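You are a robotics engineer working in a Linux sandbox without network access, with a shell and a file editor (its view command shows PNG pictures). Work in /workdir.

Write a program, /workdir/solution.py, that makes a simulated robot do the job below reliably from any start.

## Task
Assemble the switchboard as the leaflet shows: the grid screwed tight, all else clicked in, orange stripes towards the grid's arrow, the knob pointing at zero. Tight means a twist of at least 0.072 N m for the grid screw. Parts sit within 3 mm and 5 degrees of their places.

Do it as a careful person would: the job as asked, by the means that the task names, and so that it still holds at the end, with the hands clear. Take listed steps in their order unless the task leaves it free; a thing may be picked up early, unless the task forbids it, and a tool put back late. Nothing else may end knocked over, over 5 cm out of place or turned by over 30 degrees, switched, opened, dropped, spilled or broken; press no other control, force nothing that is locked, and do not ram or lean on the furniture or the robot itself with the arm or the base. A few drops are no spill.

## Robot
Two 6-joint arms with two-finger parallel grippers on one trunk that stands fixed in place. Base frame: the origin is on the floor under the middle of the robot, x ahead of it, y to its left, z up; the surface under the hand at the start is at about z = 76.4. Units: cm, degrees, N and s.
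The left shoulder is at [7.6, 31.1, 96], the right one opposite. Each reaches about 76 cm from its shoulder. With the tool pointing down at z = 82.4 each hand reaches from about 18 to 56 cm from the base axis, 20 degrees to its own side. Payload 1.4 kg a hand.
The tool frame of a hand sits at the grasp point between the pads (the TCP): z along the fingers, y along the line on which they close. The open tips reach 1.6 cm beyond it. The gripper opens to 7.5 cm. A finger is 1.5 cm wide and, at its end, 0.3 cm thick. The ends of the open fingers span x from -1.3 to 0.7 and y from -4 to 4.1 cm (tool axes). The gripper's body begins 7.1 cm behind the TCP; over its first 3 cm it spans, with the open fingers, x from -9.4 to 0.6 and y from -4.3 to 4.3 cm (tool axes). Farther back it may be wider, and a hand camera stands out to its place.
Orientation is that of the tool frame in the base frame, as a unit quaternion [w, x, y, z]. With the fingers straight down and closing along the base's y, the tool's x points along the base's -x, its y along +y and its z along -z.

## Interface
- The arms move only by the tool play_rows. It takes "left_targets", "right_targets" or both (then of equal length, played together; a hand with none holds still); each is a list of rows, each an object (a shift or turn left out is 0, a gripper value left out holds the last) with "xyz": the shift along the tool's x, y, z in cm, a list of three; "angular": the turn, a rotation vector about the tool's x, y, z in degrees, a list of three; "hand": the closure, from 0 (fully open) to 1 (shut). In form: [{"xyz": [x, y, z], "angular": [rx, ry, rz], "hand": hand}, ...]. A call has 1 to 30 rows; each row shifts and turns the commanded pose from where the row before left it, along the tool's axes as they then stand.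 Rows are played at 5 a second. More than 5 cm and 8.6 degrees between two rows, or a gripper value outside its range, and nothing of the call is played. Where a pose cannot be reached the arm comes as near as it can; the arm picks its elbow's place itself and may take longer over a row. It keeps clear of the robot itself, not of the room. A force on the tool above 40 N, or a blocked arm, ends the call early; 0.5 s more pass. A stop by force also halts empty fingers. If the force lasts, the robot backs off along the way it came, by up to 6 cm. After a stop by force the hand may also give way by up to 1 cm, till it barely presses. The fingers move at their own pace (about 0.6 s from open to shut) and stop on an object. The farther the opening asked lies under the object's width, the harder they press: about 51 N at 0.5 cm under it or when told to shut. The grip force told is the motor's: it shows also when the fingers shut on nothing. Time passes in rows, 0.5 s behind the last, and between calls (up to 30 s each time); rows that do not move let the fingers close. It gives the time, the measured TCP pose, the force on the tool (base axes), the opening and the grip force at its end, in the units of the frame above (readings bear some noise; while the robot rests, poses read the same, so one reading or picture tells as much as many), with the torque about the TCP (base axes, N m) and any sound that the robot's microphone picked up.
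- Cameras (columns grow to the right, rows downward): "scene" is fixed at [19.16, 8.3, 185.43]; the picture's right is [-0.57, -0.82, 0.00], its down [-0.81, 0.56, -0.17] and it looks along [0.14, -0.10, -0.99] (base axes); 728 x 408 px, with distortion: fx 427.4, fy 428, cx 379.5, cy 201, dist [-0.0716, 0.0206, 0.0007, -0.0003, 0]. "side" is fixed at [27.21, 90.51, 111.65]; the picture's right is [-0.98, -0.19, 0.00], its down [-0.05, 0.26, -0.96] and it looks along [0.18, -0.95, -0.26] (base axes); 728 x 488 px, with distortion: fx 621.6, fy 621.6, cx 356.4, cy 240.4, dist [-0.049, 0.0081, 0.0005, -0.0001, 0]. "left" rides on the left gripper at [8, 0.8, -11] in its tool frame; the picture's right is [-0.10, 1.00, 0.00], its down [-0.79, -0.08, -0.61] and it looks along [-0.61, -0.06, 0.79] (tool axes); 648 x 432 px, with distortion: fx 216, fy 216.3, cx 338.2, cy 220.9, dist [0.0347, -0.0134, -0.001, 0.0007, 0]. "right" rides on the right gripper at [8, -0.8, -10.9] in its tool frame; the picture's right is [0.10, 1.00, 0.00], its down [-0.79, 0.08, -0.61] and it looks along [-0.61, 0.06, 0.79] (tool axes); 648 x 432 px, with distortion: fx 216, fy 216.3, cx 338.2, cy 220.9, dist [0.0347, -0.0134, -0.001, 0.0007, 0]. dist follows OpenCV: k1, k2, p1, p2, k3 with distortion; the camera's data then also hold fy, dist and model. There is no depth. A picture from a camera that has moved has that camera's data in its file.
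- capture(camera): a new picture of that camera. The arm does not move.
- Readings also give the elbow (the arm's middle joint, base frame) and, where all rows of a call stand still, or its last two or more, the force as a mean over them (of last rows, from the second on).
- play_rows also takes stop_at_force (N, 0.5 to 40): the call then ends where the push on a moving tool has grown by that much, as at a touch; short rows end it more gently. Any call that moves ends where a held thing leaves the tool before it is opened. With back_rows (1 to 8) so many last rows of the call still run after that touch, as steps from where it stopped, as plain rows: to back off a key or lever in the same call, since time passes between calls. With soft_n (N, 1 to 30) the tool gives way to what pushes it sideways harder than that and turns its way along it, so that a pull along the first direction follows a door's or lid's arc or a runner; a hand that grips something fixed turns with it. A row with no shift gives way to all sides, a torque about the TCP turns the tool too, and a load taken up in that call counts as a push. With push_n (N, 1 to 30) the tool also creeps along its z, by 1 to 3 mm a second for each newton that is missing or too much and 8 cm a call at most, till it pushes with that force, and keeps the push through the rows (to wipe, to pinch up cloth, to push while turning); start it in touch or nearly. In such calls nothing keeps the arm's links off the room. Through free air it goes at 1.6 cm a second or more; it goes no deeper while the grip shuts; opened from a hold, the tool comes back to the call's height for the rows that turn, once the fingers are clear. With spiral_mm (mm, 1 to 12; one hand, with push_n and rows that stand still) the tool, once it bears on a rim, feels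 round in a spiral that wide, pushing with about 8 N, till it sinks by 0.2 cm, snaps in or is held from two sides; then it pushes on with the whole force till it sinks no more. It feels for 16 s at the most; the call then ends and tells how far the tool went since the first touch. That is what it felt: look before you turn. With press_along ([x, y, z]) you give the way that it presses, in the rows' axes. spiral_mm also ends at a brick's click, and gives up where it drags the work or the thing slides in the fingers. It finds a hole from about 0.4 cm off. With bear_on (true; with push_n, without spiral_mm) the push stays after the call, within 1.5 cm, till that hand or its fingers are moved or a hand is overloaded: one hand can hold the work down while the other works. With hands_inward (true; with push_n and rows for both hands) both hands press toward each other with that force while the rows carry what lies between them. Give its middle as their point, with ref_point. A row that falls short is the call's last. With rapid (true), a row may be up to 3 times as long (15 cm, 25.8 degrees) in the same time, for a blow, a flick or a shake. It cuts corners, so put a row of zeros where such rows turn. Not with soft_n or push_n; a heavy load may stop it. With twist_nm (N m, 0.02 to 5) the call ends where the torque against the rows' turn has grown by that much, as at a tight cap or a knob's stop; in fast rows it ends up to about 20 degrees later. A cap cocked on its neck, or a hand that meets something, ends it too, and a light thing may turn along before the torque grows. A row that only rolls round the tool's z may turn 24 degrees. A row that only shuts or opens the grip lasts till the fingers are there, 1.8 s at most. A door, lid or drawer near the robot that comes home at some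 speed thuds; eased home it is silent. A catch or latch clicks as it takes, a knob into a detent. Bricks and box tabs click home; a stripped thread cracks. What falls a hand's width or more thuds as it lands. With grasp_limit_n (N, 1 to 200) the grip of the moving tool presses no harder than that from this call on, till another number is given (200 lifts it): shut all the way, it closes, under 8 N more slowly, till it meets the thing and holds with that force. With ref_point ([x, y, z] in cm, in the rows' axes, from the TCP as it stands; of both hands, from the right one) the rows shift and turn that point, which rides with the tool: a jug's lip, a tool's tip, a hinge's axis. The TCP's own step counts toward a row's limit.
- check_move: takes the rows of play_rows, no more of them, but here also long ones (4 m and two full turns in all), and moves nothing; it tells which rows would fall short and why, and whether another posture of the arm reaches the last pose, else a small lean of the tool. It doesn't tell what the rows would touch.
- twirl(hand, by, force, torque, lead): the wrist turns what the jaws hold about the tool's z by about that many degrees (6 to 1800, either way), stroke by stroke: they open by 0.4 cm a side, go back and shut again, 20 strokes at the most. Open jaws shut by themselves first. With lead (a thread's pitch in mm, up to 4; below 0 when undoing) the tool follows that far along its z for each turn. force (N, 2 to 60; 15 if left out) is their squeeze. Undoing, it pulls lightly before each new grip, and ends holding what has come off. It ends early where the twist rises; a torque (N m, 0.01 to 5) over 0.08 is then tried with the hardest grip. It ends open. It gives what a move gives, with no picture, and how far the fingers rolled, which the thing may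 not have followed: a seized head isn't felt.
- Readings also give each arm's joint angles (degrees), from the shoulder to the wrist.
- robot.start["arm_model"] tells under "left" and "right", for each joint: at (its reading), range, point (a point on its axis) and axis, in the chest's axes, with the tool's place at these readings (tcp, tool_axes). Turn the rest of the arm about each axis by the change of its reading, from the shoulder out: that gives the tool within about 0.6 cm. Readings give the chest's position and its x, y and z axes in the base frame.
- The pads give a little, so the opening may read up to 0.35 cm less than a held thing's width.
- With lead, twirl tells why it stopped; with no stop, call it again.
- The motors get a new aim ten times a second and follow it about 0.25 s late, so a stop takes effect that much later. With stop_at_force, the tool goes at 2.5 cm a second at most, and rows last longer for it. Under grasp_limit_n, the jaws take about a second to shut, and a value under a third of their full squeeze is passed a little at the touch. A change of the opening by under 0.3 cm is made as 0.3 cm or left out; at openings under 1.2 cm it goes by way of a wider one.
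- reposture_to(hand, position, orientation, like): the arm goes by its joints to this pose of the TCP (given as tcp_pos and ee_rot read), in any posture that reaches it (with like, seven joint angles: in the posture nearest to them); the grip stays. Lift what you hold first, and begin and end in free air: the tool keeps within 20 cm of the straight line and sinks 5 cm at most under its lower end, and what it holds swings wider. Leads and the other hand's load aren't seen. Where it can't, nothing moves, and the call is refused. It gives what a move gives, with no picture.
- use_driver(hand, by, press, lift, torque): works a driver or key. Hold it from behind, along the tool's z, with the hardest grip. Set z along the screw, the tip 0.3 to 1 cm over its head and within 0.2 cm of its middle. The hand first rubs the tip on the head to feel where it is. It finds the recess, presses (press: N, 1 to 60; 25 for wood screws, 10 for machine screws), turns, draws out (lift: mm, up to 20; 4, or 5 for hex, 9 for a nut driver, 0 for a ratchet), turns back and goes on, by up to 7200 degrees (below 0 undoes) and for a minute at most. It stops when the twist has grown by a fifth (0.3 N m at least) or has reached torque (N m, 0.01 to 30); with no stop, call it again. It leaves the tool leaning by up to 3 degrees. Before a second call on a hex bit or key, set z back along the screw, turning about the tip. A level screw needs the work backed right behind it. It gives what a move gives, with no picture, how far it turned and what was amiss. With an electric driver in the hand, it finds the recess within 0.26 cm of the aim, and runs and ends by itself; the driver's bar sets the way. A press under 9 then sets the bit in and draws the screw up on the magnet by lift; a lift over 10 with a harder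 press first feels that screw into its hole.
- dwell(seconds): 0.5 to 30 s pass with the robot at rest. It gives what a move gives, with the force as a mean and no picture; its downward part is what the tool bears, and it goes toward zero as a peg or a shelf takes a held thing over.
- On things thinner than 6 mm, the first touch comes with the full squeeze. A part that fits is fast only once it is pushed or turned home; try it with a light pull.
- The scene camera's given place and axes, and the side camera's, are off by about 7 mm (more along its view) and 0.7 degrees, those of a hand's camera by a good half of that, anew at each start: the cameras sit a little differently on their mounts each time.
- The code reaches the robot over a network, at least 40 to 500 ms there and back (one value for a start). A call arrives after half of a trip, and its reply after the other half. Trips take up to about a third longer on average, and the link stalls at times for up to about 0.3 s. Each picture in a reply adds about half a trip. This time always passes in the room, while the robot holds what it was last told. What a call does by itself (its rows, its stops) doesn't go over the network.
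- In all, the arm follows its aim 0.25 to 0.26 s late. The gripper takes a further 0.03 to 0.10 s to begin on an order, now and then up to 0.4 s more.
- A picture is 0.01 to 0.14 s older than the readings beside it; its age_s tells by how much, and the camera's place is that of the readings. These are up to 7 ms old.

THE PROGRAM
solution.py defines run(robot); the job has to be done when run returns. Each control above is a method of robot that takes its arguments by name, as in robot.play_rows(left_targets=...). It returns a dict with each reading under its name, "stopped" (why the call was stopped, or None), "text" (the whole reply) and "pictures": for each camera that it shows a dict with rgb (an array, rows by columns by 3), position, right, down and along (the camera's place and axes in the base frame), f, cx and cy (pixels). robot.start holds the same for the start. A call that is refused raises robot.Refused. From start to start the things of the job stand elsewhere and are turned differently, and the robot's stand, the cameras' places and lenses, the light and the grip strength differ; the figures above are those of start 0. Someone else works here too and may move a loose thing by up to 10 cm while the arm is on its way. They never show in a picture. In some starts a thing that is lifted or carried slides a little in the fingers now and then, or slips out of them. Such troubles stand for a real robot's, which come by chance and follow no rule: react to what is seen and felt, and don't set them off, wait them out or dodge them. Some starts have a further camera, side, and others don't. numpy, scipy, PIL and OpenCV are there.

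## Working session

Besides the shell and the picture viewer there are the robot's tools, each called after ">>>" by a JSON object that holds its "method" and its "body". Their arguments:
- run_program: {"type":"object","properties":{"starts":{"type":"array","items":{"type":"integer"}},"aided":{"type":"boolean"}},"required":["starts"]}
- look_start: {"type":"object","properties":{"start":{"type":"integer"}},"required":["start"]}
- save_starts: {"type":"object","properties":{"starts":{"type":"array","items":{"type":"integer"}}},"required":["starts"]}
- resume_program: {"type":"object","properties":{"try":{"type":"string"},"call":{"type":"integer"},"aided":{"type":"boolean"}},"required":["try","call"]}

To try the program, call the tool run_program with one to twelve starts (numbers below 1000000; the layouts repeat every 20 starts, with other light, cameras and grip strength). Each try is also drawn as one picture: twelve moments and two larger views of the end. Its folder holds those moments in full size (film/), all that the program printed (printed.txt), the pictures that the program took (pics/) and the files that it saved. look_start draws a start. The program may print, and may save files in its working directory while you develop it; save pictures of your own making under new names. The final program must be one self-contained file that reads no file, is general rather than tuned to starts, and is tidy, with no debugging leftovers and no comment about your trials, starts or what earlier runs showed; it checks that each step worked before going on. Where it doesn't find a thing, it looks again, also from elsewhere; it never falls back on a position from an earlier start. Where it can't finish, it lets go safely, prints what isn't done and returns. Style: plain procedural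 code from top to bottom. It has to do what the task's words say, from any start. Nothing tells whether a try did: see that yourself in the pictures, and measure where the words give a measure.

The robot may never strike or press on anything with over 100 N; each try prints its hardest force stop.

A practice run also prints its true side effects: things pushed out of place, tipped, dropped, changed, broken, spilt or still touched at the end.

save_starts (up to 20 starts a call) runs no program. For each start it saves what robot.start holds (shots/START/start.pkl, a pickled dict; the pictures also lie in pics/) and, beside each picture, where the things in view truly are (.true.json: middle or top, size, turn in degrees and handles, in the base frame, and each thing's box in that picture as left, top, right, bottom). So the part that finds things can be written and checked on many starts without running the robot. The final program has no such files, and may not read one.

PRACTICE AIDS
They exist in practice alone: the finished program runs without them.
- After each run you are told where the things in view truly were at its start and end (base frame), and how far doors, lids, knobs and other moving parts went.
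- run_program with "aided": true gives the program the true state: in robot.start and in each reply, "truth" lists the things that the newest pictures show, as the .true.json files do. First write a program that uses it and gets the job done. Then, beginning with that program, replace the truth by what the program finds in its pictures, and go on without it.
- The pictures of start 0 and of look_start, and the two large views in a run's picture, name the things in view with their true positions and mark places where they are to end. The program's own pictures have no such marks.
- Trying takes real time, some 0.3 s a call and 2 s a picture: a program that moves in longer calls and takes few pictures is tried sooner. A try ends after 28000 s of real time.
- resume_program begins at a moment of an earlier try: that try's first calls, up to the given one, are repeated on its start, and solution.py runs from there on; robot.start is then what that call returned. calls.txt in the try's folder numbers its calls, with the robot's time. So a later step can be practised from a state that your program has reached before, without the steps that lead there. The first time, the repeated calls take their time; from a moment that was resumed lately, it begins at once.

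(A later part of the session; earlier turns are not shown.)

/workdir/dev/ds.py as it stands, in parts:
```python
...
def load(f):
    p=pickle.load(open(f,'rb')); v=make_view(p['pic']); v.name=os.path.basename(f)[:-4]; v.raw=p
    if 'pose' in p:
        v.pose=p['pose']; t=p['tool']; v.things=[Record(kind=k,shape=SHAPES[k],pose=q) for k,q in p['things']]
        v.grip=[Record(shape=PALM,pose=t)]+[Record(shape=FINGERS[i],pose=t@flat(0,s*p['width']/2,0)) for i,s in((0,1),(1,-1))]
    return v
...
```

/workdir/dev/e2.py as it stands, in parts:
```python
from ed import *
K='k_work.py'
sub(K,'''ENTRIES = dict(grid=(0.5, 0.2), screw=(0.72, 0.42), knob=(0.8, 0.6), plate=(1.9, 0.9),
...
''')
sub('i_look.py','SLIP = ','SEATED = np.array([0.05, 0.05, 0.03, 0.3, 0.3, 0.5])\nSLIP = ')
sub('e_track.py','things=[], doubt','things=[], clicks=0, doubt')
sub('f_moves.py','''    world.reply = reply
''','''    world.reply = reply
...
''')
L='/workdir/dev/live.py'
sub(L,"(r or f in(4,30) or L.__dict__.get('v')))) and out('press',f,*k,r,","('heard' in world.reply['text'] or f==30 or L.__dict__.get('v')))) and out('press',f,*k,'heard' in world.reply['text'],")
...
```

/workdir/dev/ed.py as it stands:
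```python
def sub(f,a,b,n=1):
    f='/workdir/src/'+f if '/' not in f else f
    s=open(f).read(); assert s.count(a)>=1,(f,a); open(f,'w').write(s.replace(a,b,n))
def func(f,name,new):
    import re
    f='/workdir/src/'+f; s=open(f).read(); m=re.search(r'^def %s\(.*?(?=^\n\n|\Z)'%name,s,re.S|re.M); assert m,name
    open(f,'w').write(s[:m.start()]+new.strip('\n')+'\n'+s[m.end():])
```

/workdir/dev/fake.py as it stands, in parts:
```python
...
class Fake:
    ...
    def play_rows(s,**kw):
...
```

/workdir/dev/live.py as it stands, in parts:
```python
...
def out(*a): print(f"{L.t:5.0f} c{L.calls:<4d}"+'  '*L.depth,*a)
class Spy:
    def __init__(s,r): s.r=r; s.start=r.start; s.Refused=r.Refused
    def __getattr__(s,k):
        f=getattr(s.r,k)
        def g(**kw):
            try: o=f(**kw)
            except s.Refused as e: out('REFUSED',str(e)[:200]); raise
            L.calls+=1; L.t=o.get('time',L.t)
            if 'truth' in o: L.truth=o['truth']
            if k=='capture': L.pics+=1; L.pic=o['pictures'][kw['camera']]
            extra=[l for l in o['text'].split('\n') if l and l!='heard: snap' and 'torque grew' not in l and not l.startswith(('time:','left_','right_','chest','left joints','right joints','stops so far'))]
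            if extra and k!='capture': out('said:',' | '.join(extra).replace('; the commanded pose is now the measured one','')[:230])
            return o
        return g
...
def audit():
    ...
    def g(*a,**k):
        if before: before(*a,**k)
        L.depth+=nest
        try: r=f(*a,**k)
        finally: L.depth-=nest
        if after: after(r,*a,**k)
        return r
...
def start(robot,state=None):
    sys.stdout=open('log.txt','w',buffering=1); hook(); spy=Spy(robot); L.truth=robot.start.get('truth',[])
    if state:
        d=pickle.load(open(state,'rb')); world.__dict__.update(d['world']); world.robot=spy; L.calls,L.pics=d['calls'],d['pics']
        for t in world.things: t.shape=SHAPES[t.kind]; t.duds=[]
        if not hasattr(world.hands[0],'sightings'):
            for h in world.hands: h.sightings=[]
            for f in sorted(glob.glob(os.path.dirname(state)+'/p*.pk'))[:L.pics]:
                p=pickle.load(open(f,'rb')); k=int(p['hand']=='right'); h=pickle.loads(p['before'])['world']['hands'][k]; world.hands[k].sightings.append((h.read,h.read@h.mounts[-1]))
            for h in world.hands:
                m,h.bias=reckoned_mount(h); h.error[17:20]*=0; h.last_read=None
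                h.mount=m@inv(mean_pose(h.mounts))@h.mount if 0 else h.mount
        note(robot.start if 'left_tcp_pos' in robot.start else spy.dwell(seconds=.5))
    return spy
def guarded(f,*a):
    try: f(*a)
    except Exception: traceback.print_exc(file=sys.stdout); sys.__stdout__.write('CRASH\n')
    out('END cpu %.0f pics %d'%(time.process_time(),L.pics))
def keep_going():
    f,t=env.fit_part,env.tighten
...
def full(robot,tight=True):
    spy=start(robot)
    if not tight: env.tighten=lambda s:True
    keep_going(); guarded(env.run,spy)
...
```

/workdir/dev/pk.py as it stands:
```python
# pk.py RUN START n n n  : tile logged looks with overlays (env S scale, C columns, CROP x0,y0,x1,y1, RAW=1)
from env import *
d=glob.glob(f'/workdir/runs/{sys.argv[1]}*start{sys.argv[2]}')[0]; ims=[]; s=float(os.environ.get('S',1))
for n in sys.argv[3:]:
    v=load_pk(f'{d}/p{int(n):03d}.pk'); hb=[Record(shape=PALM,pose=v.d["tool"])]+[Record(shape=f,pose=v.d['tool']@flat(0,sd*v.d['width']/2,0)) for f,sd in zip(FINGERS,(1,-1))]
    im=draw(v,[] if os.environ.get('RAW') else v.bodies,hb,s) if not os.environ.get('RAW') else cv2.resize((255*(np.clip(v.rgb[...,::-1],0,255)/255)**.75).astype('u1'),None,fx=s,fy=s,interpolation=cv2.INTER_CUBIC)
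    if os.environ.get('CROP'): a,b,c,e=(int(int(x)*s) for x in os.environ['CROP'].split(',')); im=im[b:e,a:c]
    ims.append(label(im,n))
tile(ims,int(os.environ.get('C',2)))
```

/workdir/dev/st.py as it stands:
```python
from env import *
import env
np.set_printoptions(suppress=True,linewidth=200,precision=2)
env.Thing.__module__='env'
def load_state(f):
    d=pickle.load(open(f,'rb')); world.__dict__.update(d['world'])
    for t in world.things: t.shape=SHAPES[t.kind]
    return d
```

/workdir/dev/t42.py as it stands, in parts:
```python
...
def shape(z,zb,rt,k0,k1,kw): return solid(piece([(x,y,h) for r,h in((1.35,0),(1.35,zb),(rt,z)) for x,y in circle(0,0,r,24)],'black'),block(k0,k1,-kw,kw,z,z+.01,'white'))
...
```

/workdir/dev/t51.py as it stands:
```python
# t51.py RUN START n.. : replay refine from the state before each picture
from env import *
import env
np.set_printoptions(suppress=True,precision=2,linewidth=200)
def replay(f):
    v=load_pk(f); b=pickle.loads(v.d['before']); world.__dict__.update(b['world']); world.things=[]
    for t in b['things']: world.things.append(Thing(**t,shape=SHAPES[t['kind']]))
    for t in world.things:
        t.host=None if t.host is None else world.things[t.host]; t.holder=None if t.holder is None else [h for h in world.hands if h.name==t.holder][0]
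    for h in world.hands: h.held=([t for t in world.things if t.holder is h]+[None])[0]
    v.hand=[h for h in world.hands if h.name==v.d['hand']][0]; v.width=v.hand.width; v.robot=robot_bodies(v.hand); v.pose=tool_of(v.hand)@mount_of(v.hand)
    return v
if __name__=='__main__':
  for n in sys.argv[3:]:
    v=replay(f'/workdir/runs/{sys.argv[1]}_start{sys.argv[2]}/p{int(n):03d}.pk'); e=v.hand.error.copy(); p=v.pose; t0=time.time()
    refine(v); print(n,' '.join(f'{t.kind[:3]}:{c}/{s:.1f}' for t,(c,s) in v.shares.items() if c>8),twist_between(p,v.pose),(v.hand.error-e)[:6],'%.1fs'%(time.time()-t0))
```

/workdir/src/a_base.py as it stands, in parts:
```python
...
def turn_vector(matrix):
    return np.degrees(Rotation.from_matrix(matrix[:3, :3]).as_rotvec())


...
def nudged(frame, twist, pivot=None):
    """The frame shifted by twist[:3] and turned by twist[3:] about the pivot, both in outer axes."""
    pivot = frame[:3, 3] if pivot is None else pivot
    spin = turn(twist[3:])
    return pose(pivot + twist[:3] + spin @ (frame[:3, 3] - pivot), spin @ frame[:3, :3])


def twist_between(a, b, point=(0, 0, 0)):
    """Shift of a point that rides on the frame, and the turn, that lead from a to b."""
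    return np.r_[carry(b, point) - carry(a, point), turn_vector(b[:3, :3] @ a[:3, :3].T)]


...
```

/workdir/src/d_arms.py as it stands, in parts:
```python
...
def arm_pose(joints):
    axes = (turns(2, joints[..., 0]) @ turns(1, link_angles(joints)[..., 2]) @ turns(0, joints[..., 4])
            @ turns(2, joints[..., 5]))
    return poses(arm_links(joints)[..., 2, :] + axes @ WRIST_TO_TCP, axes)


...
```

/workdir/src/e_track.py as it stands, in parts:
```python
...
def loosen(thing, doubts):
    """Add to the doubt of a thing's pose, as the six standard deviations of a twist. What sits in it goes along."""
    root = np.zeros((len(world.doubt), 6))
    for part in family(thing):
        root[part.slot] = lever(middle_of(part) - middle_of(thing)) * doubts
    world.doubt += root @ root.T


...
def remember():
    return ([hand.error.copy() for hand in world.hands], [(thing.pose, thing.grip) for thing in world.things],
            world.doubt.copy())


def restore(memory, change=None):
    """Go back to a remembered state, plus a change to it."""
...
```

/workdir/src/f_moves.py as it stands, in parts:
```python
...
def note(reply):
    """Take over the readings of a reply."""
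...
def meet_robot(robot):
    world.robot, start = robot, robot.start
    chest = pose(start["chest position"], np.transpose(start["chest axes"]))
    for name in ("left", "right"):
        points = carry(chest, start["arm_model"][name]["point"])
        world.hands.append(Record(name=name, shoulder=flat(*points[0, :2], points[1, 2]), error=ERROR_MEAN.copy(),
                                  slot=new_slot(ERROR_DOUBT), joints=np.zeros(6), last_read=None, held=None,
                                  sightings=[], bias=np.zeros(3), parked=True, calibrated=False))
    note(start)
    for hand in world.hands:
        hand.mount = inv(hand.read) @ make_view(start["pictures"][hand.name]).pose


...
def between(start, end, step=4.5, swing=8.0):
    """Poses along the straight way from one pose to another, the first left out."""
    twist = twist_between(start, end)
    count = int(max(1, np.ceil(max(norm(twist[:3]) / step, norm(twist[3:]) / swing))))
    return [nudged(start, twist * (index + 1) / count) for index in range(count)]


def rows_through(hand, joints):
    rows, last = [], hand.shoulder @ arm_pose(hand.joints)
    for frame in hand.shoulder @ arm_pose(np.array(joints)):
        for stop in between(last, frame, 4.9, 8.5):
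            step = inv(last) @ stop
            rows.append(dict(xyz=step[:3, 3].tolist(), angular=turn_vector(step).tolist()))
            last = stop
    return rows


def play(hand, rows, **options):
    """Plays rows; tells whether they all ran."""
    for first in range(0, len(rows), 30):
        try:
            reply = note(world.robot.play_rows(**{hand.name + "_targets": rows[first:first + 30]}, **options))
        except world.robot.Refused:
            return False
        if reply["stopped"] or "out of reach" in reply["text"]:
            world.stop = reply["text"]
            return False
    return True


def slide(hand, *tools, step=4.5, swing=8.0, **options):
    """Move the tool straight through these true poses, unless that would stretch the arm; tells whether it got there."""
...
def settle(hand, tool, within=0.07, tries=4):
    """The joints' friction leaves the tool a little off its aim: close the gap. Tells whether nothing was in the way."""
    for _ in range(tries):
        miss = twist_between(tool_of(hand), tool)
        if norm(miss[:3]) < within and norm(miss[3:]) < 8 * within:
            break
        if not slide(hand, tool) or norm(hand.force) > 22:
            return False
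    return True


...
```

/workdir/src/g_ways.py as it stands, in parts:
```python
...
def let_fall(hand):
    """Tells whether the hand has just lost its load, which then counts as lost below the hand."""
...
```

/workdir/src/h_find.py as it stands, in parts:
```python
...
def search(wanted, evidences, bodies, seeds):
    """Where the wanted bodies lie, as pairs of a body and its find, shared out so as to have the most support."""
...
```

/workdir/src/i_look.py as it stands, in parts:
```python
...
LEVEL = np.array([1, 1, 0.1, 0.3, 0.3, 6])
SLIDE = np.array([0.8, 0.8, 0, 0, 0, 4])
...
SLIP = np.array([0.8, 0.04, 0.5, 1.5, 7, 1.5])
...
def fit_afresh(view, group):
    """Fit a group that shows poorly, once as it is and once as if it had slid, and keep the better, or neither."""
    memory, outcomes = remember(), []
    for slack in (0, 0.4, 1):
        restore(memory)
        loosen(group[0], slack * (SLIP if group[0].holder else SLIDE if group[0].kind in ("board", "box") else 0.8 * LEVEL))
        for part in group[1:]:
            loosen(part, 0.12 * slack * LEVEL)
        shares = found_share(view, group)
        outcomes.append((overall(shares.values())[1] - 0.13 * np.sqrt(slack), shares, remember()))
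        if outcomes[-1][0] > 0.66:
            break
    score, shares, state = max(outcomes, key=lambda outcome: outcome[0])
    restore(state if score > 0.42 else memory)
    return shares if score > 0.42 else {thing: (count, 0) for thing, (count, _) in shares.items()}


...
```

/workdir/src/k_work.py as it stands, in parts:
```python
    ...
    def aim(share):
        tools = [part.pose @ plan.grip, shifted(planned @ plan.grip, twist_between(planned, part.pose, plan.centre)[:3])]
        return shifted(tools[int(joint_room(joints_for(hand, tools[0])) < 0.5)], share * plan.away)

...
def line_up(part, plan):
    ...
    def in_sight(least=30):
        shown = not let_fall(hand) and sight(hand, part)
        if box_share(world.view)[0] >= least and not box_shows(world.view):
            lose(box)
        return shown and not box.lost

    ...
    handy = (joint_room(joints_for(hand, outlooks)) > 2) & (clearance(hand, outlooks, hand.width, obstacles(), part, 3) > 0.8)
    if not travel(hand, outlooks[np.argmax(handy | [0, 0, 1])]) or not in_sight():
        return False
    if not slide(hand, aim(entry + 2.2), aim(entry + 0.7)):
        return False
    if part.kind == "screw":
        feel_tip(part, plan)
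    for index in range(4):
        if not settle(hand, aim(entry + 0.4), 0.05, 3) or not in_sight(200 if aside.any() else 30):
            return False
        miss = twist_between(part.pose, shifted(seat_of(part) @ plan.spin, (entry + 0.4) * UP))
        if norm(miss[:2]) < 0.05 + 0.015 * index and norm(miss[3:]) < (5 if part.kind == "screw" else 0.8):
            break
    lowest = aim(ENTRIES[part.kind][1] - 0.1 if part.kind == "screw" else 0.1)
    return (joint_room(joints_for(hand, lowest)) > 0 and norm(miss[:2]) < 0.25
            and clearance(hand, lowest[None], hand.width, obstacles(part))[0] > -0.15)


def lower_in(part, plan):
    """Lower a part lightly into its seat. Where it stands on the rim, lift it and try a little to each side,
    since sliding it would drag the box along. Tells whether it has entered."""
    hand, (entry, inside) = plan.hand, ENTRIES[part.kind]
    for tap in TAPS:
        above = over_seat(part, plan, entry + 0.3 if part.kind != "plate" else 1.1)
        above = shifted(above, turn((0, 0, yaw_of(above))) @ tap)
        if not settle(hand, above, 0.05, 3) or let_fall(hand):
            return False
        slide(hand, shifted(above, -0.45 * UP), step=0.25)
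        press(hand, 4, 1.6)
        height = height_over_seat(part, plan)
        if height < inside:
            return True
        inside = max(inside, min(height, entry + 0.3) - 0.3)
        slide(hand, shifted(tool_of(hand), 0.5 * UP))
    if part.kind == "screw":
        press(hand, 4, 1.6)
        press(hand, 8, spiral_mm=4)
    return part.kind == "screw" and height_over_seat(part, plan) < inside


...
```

View /workdir/v/t.png

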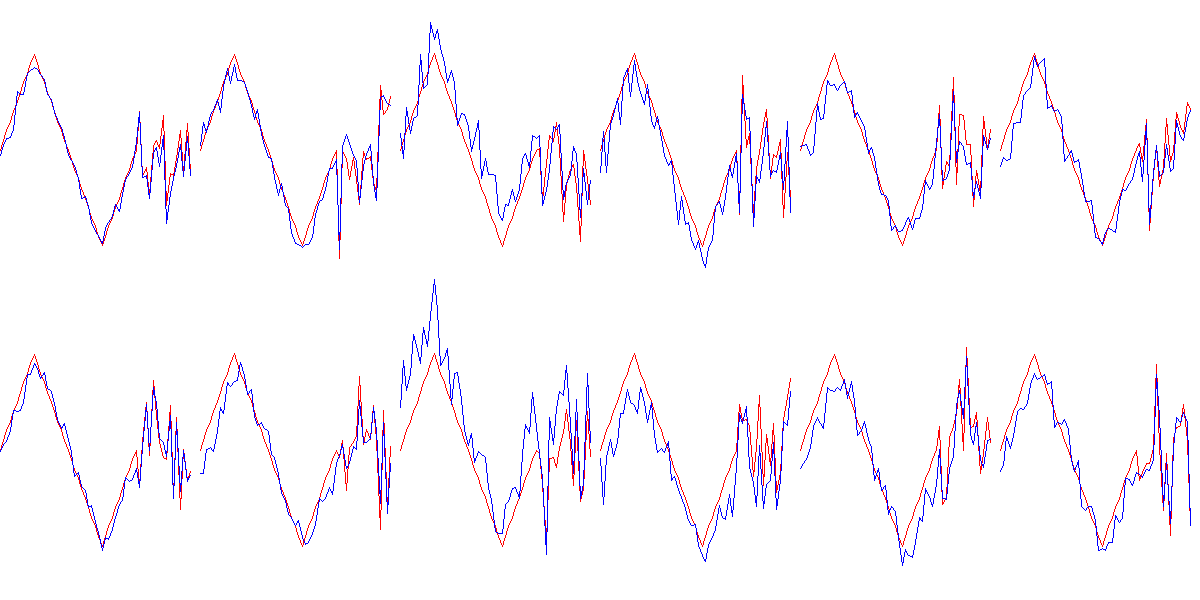

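```bash
cd /workdir/dev && python - <<'EOF'
from env import *
np.set_printoptions(suppress=True,linewidth=200,precision=3)
L=pickle.load(open('/workdir/runs/037_start9/fr.pk','rb'))
c=np.array([l[0] for l in L]); m=np.array([l[1] for l in L])
for b in range(3):
  for h in range(2):
    s=slice(57*b+1,57*b+57)
    e=np.array([twist_between(x,y) for x,y in zip(arm_pose(c[s,h]),arm_pose(m[s,h]))])
    for nm,ee in (('ramp',e[:40]),('rand',e[40:])):
        d=np.diff(ee,axis=0); print(b,h,nm,'sd',ee.std(0),'sd diff',d.std(0)[:3],'ac',np.array([np.corrcoef(d[1:,k],d[:-1,k])[0,1] for k in range(3)]))
EOF
```

```text
0 0 ramp sd [0.045 0.057 0.061 0.123 0.179 0.143] sd diff [0.049 0.054 0.053] ac [-0.269 -0.261 -0.263]
0 0 rand sd [0.068 0.073 0.071 0.166 0.149 0.209] sd diff [0.095 0.076 0.118] ac [-0.388 -0.219 -0.606]
0 1 ramp sd [0.055 0.039 0.045 0.138 0.145 0.149] sd diff [0.05  0.042 0.039] ac [-0.545 -0.516 -0.476]
0 1 rand sd [0.072 0.043 0.071 0.166 0.193 0.204] sd diff [0.114 0.062 0.097] ac [-0.639 -0.497 -0.427]
1 0 ramp sd [0.058 0.038 0.067 0.146 0.141 0.183] sd diff [0.046 0.044 0.062] ac [-0.297 -0.416 -0.42 ]
1 0 rand sd [0.056 0.061 0.06  0.173 0.169 0.12 ] sd diff [0.073 0.099 0.088] ac [-0.74  -0.764 -0.532]
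1 1 ramp sd [0.038 0.04  0.068 0.126 0.162 0.164] sd diff [0.052 0.042 0.063] ac [-0.543 -0.388 -0.315]
1 1 rand sd [0.07  0.047 0.071 0.195 0.146 0.132] sd diff [0.094 0.065 0.096] ac [-0.291 -0.424 -0.606]
2 0 ramp sd [0.054 0.058 0.096 0.11  0.176 0.173] sd diff [0.059 0.061 0.079] ac [-0.243 -0.37  -0.381]
2 0 rand sd [0.039 0.071 0.111 0.17  0.184 0.157] sd diff [0.066 0.106 0.179] ac [-0.738 -0.56  -0.69 ]
2 1 ramp sd [0.048 0.053 0.083 0.109 0.131 0.203] sd diff [0.052 0.051 0.084] ac [-0.548 -0.358 -0.448]
2 1 rand sd [0.038 0.067 0.099 0.124 0.178 0.166] sd diff [0.048 0.112 0.114] ac [-0.052 -0.607  0.024]
```

```bash
cd /workdir && cat dev/t62.py; RAW=1 S=3.0 C=3 CROP=270,150,410,270 python dev/pk.py 039 2 43 53 59 60 61 64; cp v/t.png v/a.png;  S=3.0 C=3 CROP=270,150,410,270 python dev/pk.py 039 2 43 53 59 60 61 64; python -c "
import cv2,numpy as np
a=cv2.imread('v/a.png');b=cv2.imread('v/t.png');h=a.shape[0]//2;cv2.imwrite('v/t.png',np.vstack([a[:h],b[:h]]))"
```

```text
# before / after overlays of the held part: t62.py RUN start/pic ...
from t51 import *
ims=[]
for a in sys.argv[2:]:
    s,n=a.split('/'); v=replay(f'/workdir/runs/{sys.argv[1]}_start{s}/p{int(n):03d}.pk'); h=v.hand.held; c=project(v,middle_of(h)).astype(int); S=3.2; r=52
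    cut=lambda im: im[int(S*(c[1]-r*.8)):int(S*(c[1]+r*.8)),int(S*(c[0]-r)):int(S*(c[0]+r))]
    ims.append(label(cut(cv2.resize((255*(np.clip(v.rgb[...,::-1],0,255)/255)**.55).astype("u1"),None,fx=S,fy=S,interpolation=cv2.INTER_CUBIC)),a)); ims.append(cut(draw(v,[h],hand_bodies(v.hand)+scenery([h]),S,gamma=.55)))
    refine(v); ims.append(label(cut(draw(v,[h],hand_bodies(v.hand)+scenery([h]),S,gamma=.55)),'%d %.2f'%v.shares[h]))
tile(ims,3)
```

View /workdir/v/t.png

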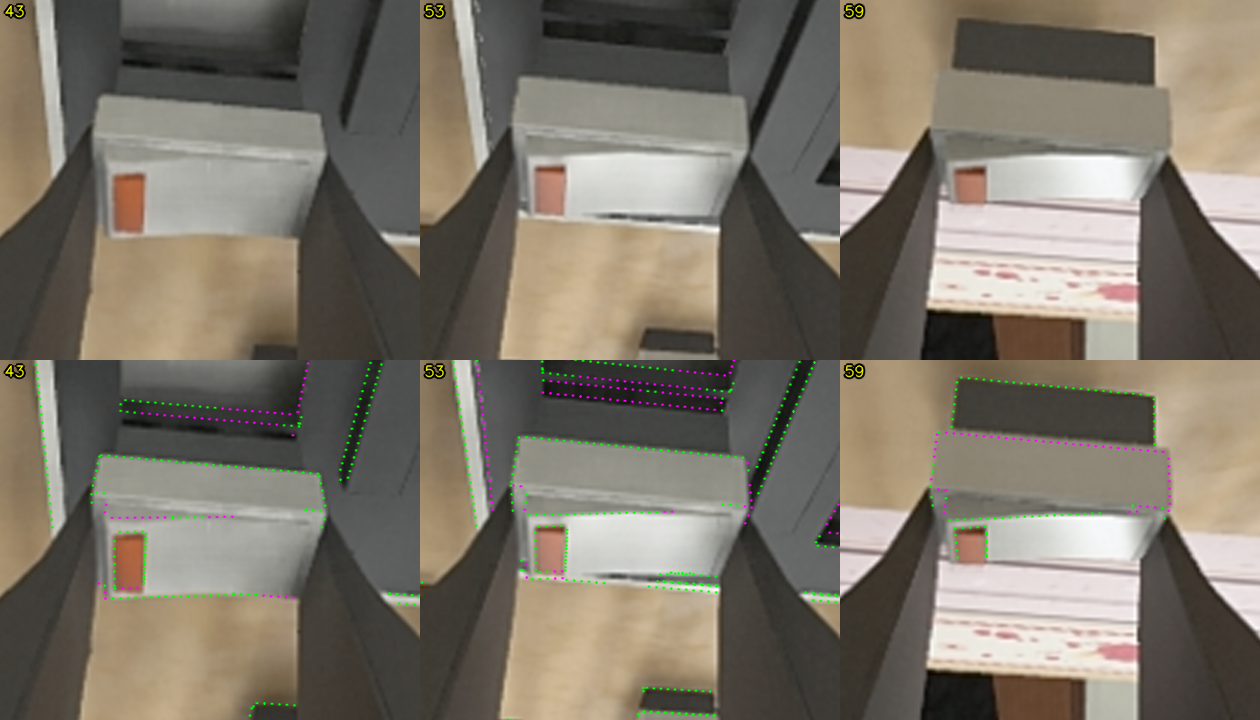

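```bash
cd /workdir && cat dev/t61.py; cat runs/036*/log.txt runs/038*/log.txt | grep afresh | grep -v -E "box|board" | sed -E 's/ +/ /g; s/\[ /[/; s/ \]/]/' | awk '{$1="";$2="";$3=""; print}' | python -c "
import sys,re,numpy as np
for l in sys.stdin:
    v=np.array([float(x) for x in re.search(r'\[(.*)\]',l).group(1).split()])
    if np.linalg.norm(v[:3])>.45: print(l.split()[0][:4],np.round(np.linalg.norm(v[:2]),1),v[2].round(1),np.round(np.linalg.norm(v[3:])),l.split()[-1],end='; ')
"
```

```text
from st import *
R=pickle.load(open('/workdir/v/t60.pk','rb')); B=[r for r in R if r['box'][0]>=30]
print('box old',np.percentile([r['oldbox'][1] for r in B],[2,5,10,25,50]),'new',np.percentile([r['box'][1] for r in B],[2,5,10,25,50]))
0 and print('moved/low:',' '.join(f"{r['f']}:{r['dbox']:.1f}/{r['oldbox'][1]:.1f}>{r['box'][1]:.1f}" for r in B if r['dbox']>.3 or r['box'][1]<.5)[:1500])
for k in ('grid','rocker','fuse','indicator','socket','regulator','knob','plate'):
    H=[r for r in R if r.get('kind')==k]; H and print(k,len(H),np.percentile([r['oldshare'] for r in H],[5,25,50]),np.percentile([r['share'][1] for r in H],[5,25,50]),' '.join(f"{r['f']}:{norm(r['e'][0]):.1f}>{norm(r['e'][1]):.1f}/{norm(r['e'][2]):.1f}" for r in H if r['e'][0] is not None and (abs(norm(r['e'][0])-norm(r['e'][1]))>.25 or abs(norm(r['e'][0])-norm(r['e'][2]))>.25))[:600])
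fuse 0.4 -0.6 8.0 78/0.62; indi 1.0 -0.1 5.0 61/0.75; rock 0.6 -0.0 0.0 75/0.48; rock 0.6 -0.0 1.0 64/0.56; rock 0.8 -0.0 4.0 66/0.53; rock 0.6 -0.0 2.0 72/0.54; sock 0.5 0.0 0.0 236/0.64; regu 1.1 -0.0 2.0 75/0.57; regu 1.2 -0.0 1.0 58/0.52; regu 1.2 -0.0 0.0 50/0.62; regu 0.5 -0.0 0.0 64/0.58; knob 2.0 0.0 9.0 64/0.52; knob 2.0 0.0 9.0 63/0.51; fuse 0.5 -0.6 9.0 50/0.66; regu 1.2 -0.0 1.0 63/0.95; sock 0.7 0.0 0.0 70/0.59; sock 0.8 0.0 0.0 54/0.85; sock 0.2 -0.7 3.0 67/0.82; fuse 1.6 -0.0 8.0 43/0.91; fuse 0.4 -0.5 9.0 70/0.61; 
```

```bash
cd /workdir && cat dev/t60.py; cd dev; cat > t68.py <<'EOF'
from st import *
R=pickle.load(open(sys.argv[1],'rb'))
for k in ('grid','rocker','fuse','indicator','socket','regulator','knob','plate'):
    H=[r for r in R if r.get('kind')==k and r['e'][2] is not None]; e=np.array([norm(r['e'][2]) for r in H]); print(k,len(H),'err',np.percentile(e,[50,75,90,100]).round(2),'share',np.percentile([r['share'][1] for r in H],[5,25,50]).round(2))
EOF
python t68.py ../v/t60.pk; cp ../v/t60.pk ../v/t60_old.pk
```

```text
# replay refine over many pictures; report box/held errors against the truth, old vs new
from t51 import *
import multiprocessing as mp
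def rel(things,truth,kind,pose_):
    B=[b for b in truth_bodies(truth) if b.kind=='box']; T=[x for x in truth if NAMES.get(x['name'])==kind]
    if not B or not T: return None
    m=carry(pose_,SHAPES[kind].middle); M=things[1]@inv(B[0].pose); return min((carry(M,x['centre'])-m for x in T),key=norm)
def job(f):
    v=replay(f); b=pickle.loads(v.d['before']); held=v.hand.held
    if len(world.things)<3 or world.things[1].lost: return None
    before=[t.pose for t in world.things]
    refine(v,[world.things[i] for i in b['ignore']]); r=dict(f=f[18:].replace('.pk',''))
    r['box']=box_share(v); old=[(c,s) for k,h,c,s in v.d['shares'] if k in('box','grid')]; r['oldbox']=overall(old)
    r['dbox']=norm(world.things[1].pose[:2,3]-v.d['things'][1][1][:2,3])
    if held is not None and held.kind!='screw' and held in v.shares:
        i=world.things.index(held); r['kind']=held.kind; r['share']=v.shares[held]; r['oldshare']=[s for k,h,c,s in v.d['shares'] if h][0]
        r['e']=[rel(P,v.d['truth'],held.kind,P[i]) for P in (before,[t[1] for t in v.d['things']],[t.pose for t in world.things])]
    return r
if __name__=='__main__':
    F=[]
    for f in sorted(glob.glob('/workdir/runs/036_start*/p*.pk')):
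        d=pickle.load(open(f,'rb'))
        if any(h and k in sys.argv[1:] for k,h,c,s in d['shares']): F.append(f)
    t0=time.time(); R=[r for r in mp.Pool(2).map(job,F,8) if r]; pickle.dump(R,open('/workdir/v/t60.pk','wb')); print(len(R),time.time()-t0)Traceback (most recent call last):
  File "/workdir/dev/t68.py", line 4, in <module>
    H=[r for r in R if r.get('kind')==k and r['e'][2] is not None]; e=np.array([norm(r['e'][2]) for r in H]); print(k,len(H),'err',np.percentile(e,[50,75,90,100]).round(2),'share',np.percentile([r['share'][1] for r in H],[5,25,50]).round(2))
                                                                                                                                   ~~~~~~~~~~~~~^^^^^^^^^^^^^^^^^^
    return _quantile_unchecked(
        a, q, axis, out, overwrite_input, method, keepdims, weights)
    return _ureduce(a,
                    func=_quantile_ureduce_func,
    ...<5 lines>...
                    overwrite_input=overwrite_input,
                    method=method)
    r = func(a, **kwargs)
    result = _quantile(arr,
                       quantiles=q,
    ...<2 lines>...
                       out=out,
                       weights=wgt)
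    slices_having_nans = np.isnan(arr[-1, ...])
                                  ~~~^^^^^^^^^
IndexError: index -1 is out of bounds for axis 0 with size 0
```

```bash
cd /workdir/dev; sed -i 's/; print(k,len(H)/; H and print(k,len(H)/' t68.py; python t60.py rocker indicator regulator socket knob && python t68.py ../v/t60.pk; cat > /tmp/e5.py <<'EOF'
import sys; sys.path.insert(0,'/workdir/dev')
from ed import *
sub('i_look.py','''    """Fit a group that shows poorly, once as it is and once as if it had slid, and keep the better, or neither."""
    memory, outcomes = remember(), []
    for slack in (0, 0.4, 1):
        restore(memory)
        loosen(group[0], slack * (SLIP if group[0].holder else SLIDE if group[0].kind in ("board", "box") else 0.8 * LEVEL))
''','''    """Fit a group that shows poorly, as it is and as if it had slid more and more, and keep the best, or none.
    In the fingers a part slides sooner than it tips."""
    memory, outcomes, root = remember(), [], group[0]
    for slack in (0, 0.4, 1, 2.4)[:3 + (root.holder is not None)]:
        restore(memory)
        if root.holder is None:
            loosen(root, slack * (SLIDE if root.kind in ("board", "box") else 0.8 * LEVEL))
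        else:
            loosen(root, SLIP * np.repeat((min(slack, 1), slack ** 2 / 6), 3))
''')
func('f_moves.py','rows_through','''def rows_through(hand, joints):
    """Rows that lead through these postures. A small miss of the last aim is mostly chance, so only a share of it
    is made up for."""
    rows, last = [], hand.shoulder @ arm_pose(hand.joints)
    if hand.aim is not None:
        miss = twist_between(last, hand.aim)
        last = nudged(last, miss * np.interp(norm(miss[:3]) + norm(miss[3:]) / 8, (0.2, 0.5), (0.55, 0)))
    for frame in hand.shoulder @ arm_pose(np.array(joints)):
        for stop in between(last, frame, 4.9, 8.5):
            step = inv(last) @ stop
            rows.append(dict(xyz=step[:3, 3].tolist(), angular=turn_vector(step).tolist()))
            last = stop
    hand.aim = last
    return rows
''')
func('f_moves.py','play','''def play(hand, rows, **options):
    """Plays rows; tells whether they all ran."""
    aim, hand.aim = hand.aim, None
    for first in range(0, len(rows), 30):
        try:
            reply = note(world.robot.play_rows(**{hand.name + "_targets": rows[first:first + 30]}, **options))
        except world.robot.Refused:
            return False
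        if reply["stopped"] or "out of reach" in reply["text"]:
            world.stop = reply["text"]
            return False
    hand.aim = None if "push_n" in options else aim
    return True
''')
sub('f_moves.py','''last_read=None, held=None,''','''last_read=None, aim=None, held=None,''')
sub('f_moves.py','''        if norm(miss[:3]) < within and norm(miss[3:]) < 8 * within:''','''        if norm(miss[:3] * (1, 1, 0.7)) < within and norm(miss[3:]) < 8 * within:''')
sub('k_work.py','''        if not settle(hand, aim(entry + 0.4), 0.05, 3) or not in_sight(200 if aside.any() else 30):''','''        if not settle(hand, aim(entry + 0.4), 0.08, 2) or not in_sight(200 if aside.any() else 30):''')
sub('k_work.py','''        if norm(miss[:2]) < 0.05 + 0.015 * index and norm''','''        if norm(miss[:2]) < (0.06, 0.13, 0.15, 0)[index] and norm''')
sub('k_work.py','''        if not settle(hand, above, 0.05, 3) or let_fall(hand):''','''        if not settle(hand, above, 0.07, 3) or let_fall(hand):''')
EOF
python /tmp/e5.py; sed -i 's/t.duds=\[\]$/t.duds=[]\n        for h in world.hands: h.aim=None/' live.py;  python t60.py rocker indicator regulator socket knob && python t68.py ../v/t60.pk; python t51.py 039 2 61
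```

```text
460 149.8967547416687
rocker 150 err [0.11 0.14 0.2  0.99] share [0.57 0.67 0.74]
indicator 80 err [0.2  0.26 0.42 5.26] share [0.53 0.68 0.79]
socket 49 err [0.12 0.17 0.24 0.37] share [0.66 0.81 0.91]
regulator 130 err [0.13 0.19 1.79 3.84] share [0.63 0.8  0.86]
knob 51 err [0.1  0.15 2.38 2.45] share [0.76 0.84 0.88]
460 160.56427717208862
rocker 150 err [0.11 0.14 0.2  0.99] share [0.55 0.66 0.74]
indicator 80 err [0.2  0.26 0.44 5.26] share [0.53 0.67 0.79]
socket 49 err [0.12 0.17 0.24 0.37] share [0.66 0.81 0.89]
regulator 130 err [0.13 0.19 1.79 3.84] share [0.61 0.8  0.86]
knob 51 err [0.1  0.15 2.37 2.45] share [0.76 0.84 0.88]
61 boa:143/0.9 box:54/1.0 gri:427/0.7 roc:45/0.8 roc:12/0.6 roc:69/0.7 [-0.04  0.08  0.01  0.05 -0.01  0.12] [-0.01 -0.02  0.07 -0.05 -0.01 -0.01] 0.7s
```

```bash
cd /workdir && python - <<'EOF'
p='/workdir/dev/live.py'; s=open(p).read()
s=s.replace("""        def g(**kw):
            try: o=f(**kw)""","""        def g(**kw):
            if time.time()>L.until: raise TimeUp()
            try: o=f(**kw)""")
s=s.replace("class Spy:","class TimeUp(BaseException): pass\nL.until=time.time()+3600*float(os.environ.get('HOURS',2.6))\nclass Spy:")
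s=s.replace("    except Exception: traceback.print_exc(file=sys.stdout); sys.__stdout__.write('CRASH\\n')\n    out('END","    except TimeUp: out('TIME UP'); audit()\n    except Exception: traceback.print_exc(file=sys.stdout); sys.__stdout__.write('CRASH\\n')\n    out('END")
open(p,'w').write(s)
EOF
grep -n "TimeUp" dev/live.py; cat > solution.py <<'EOF'
import sys; sys.path.insert(0,'/workdir/dev')
from live import *
def run(robot):
    full(robot)
EOF
cat dev/fake.py | head -40; df -h /workdir | tail -1; du -sh runs
```

```text
10:class TimeUp(BaseException): pass
17:            if time.time()>L.until: raise TimeUp()
123:    except TimeUp: out('TIME UP'); audit()
# a kinematic stand-in for the robot, for checking planning code without the simulator
from xp import *
class Fake:
    class Refused(Exception): pass
    def __init__(s,n):
        s.start=pickle.load(open(f'/workdir/shots/{n}/start.pkl','rb')); s.start['truth']=start_truth(n); s.r=dict(s.start); s.r['text']=''; s.r['stopped']=None; s.rows=0
    def play_rows(s,**kw):
        r=dict(s.r)
        for h in('left','right'):
            T=pose(r[h+'_tcp_pos'],quat(r[h+'_ee_rot']))
            for row in kw.get(h+'_targets',[]):
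                assert norm(row.get('xyz',0))<=5 and norm(row.get('angular',0))<=8.6
                T=T@pose(row.get('xyz',(0,0,0)),turn(row.get('angular',(0,0,0)))); r['time']=round(r['time']+.2,1)
                if 'hand' in row: r[h+'_width']=7.5*(1-row['hand'])
            r[h+'_tcp_pos']=T[:3,3]; r[h+'_ee_rot']=np.roll(Rotation.from_matrix(T[:3,:3]).as_quat(),1)
        r['time']+=.5; s.r=r; return r
def fresh(n):
    world.hands.clear(); world.things.clear(); world.doubt=np.zeros((0,0)); meet_robot(Fake(n)); return world.hands
/dev/vda        252G  6.5G   75G   8% /
4.7G	runs
```

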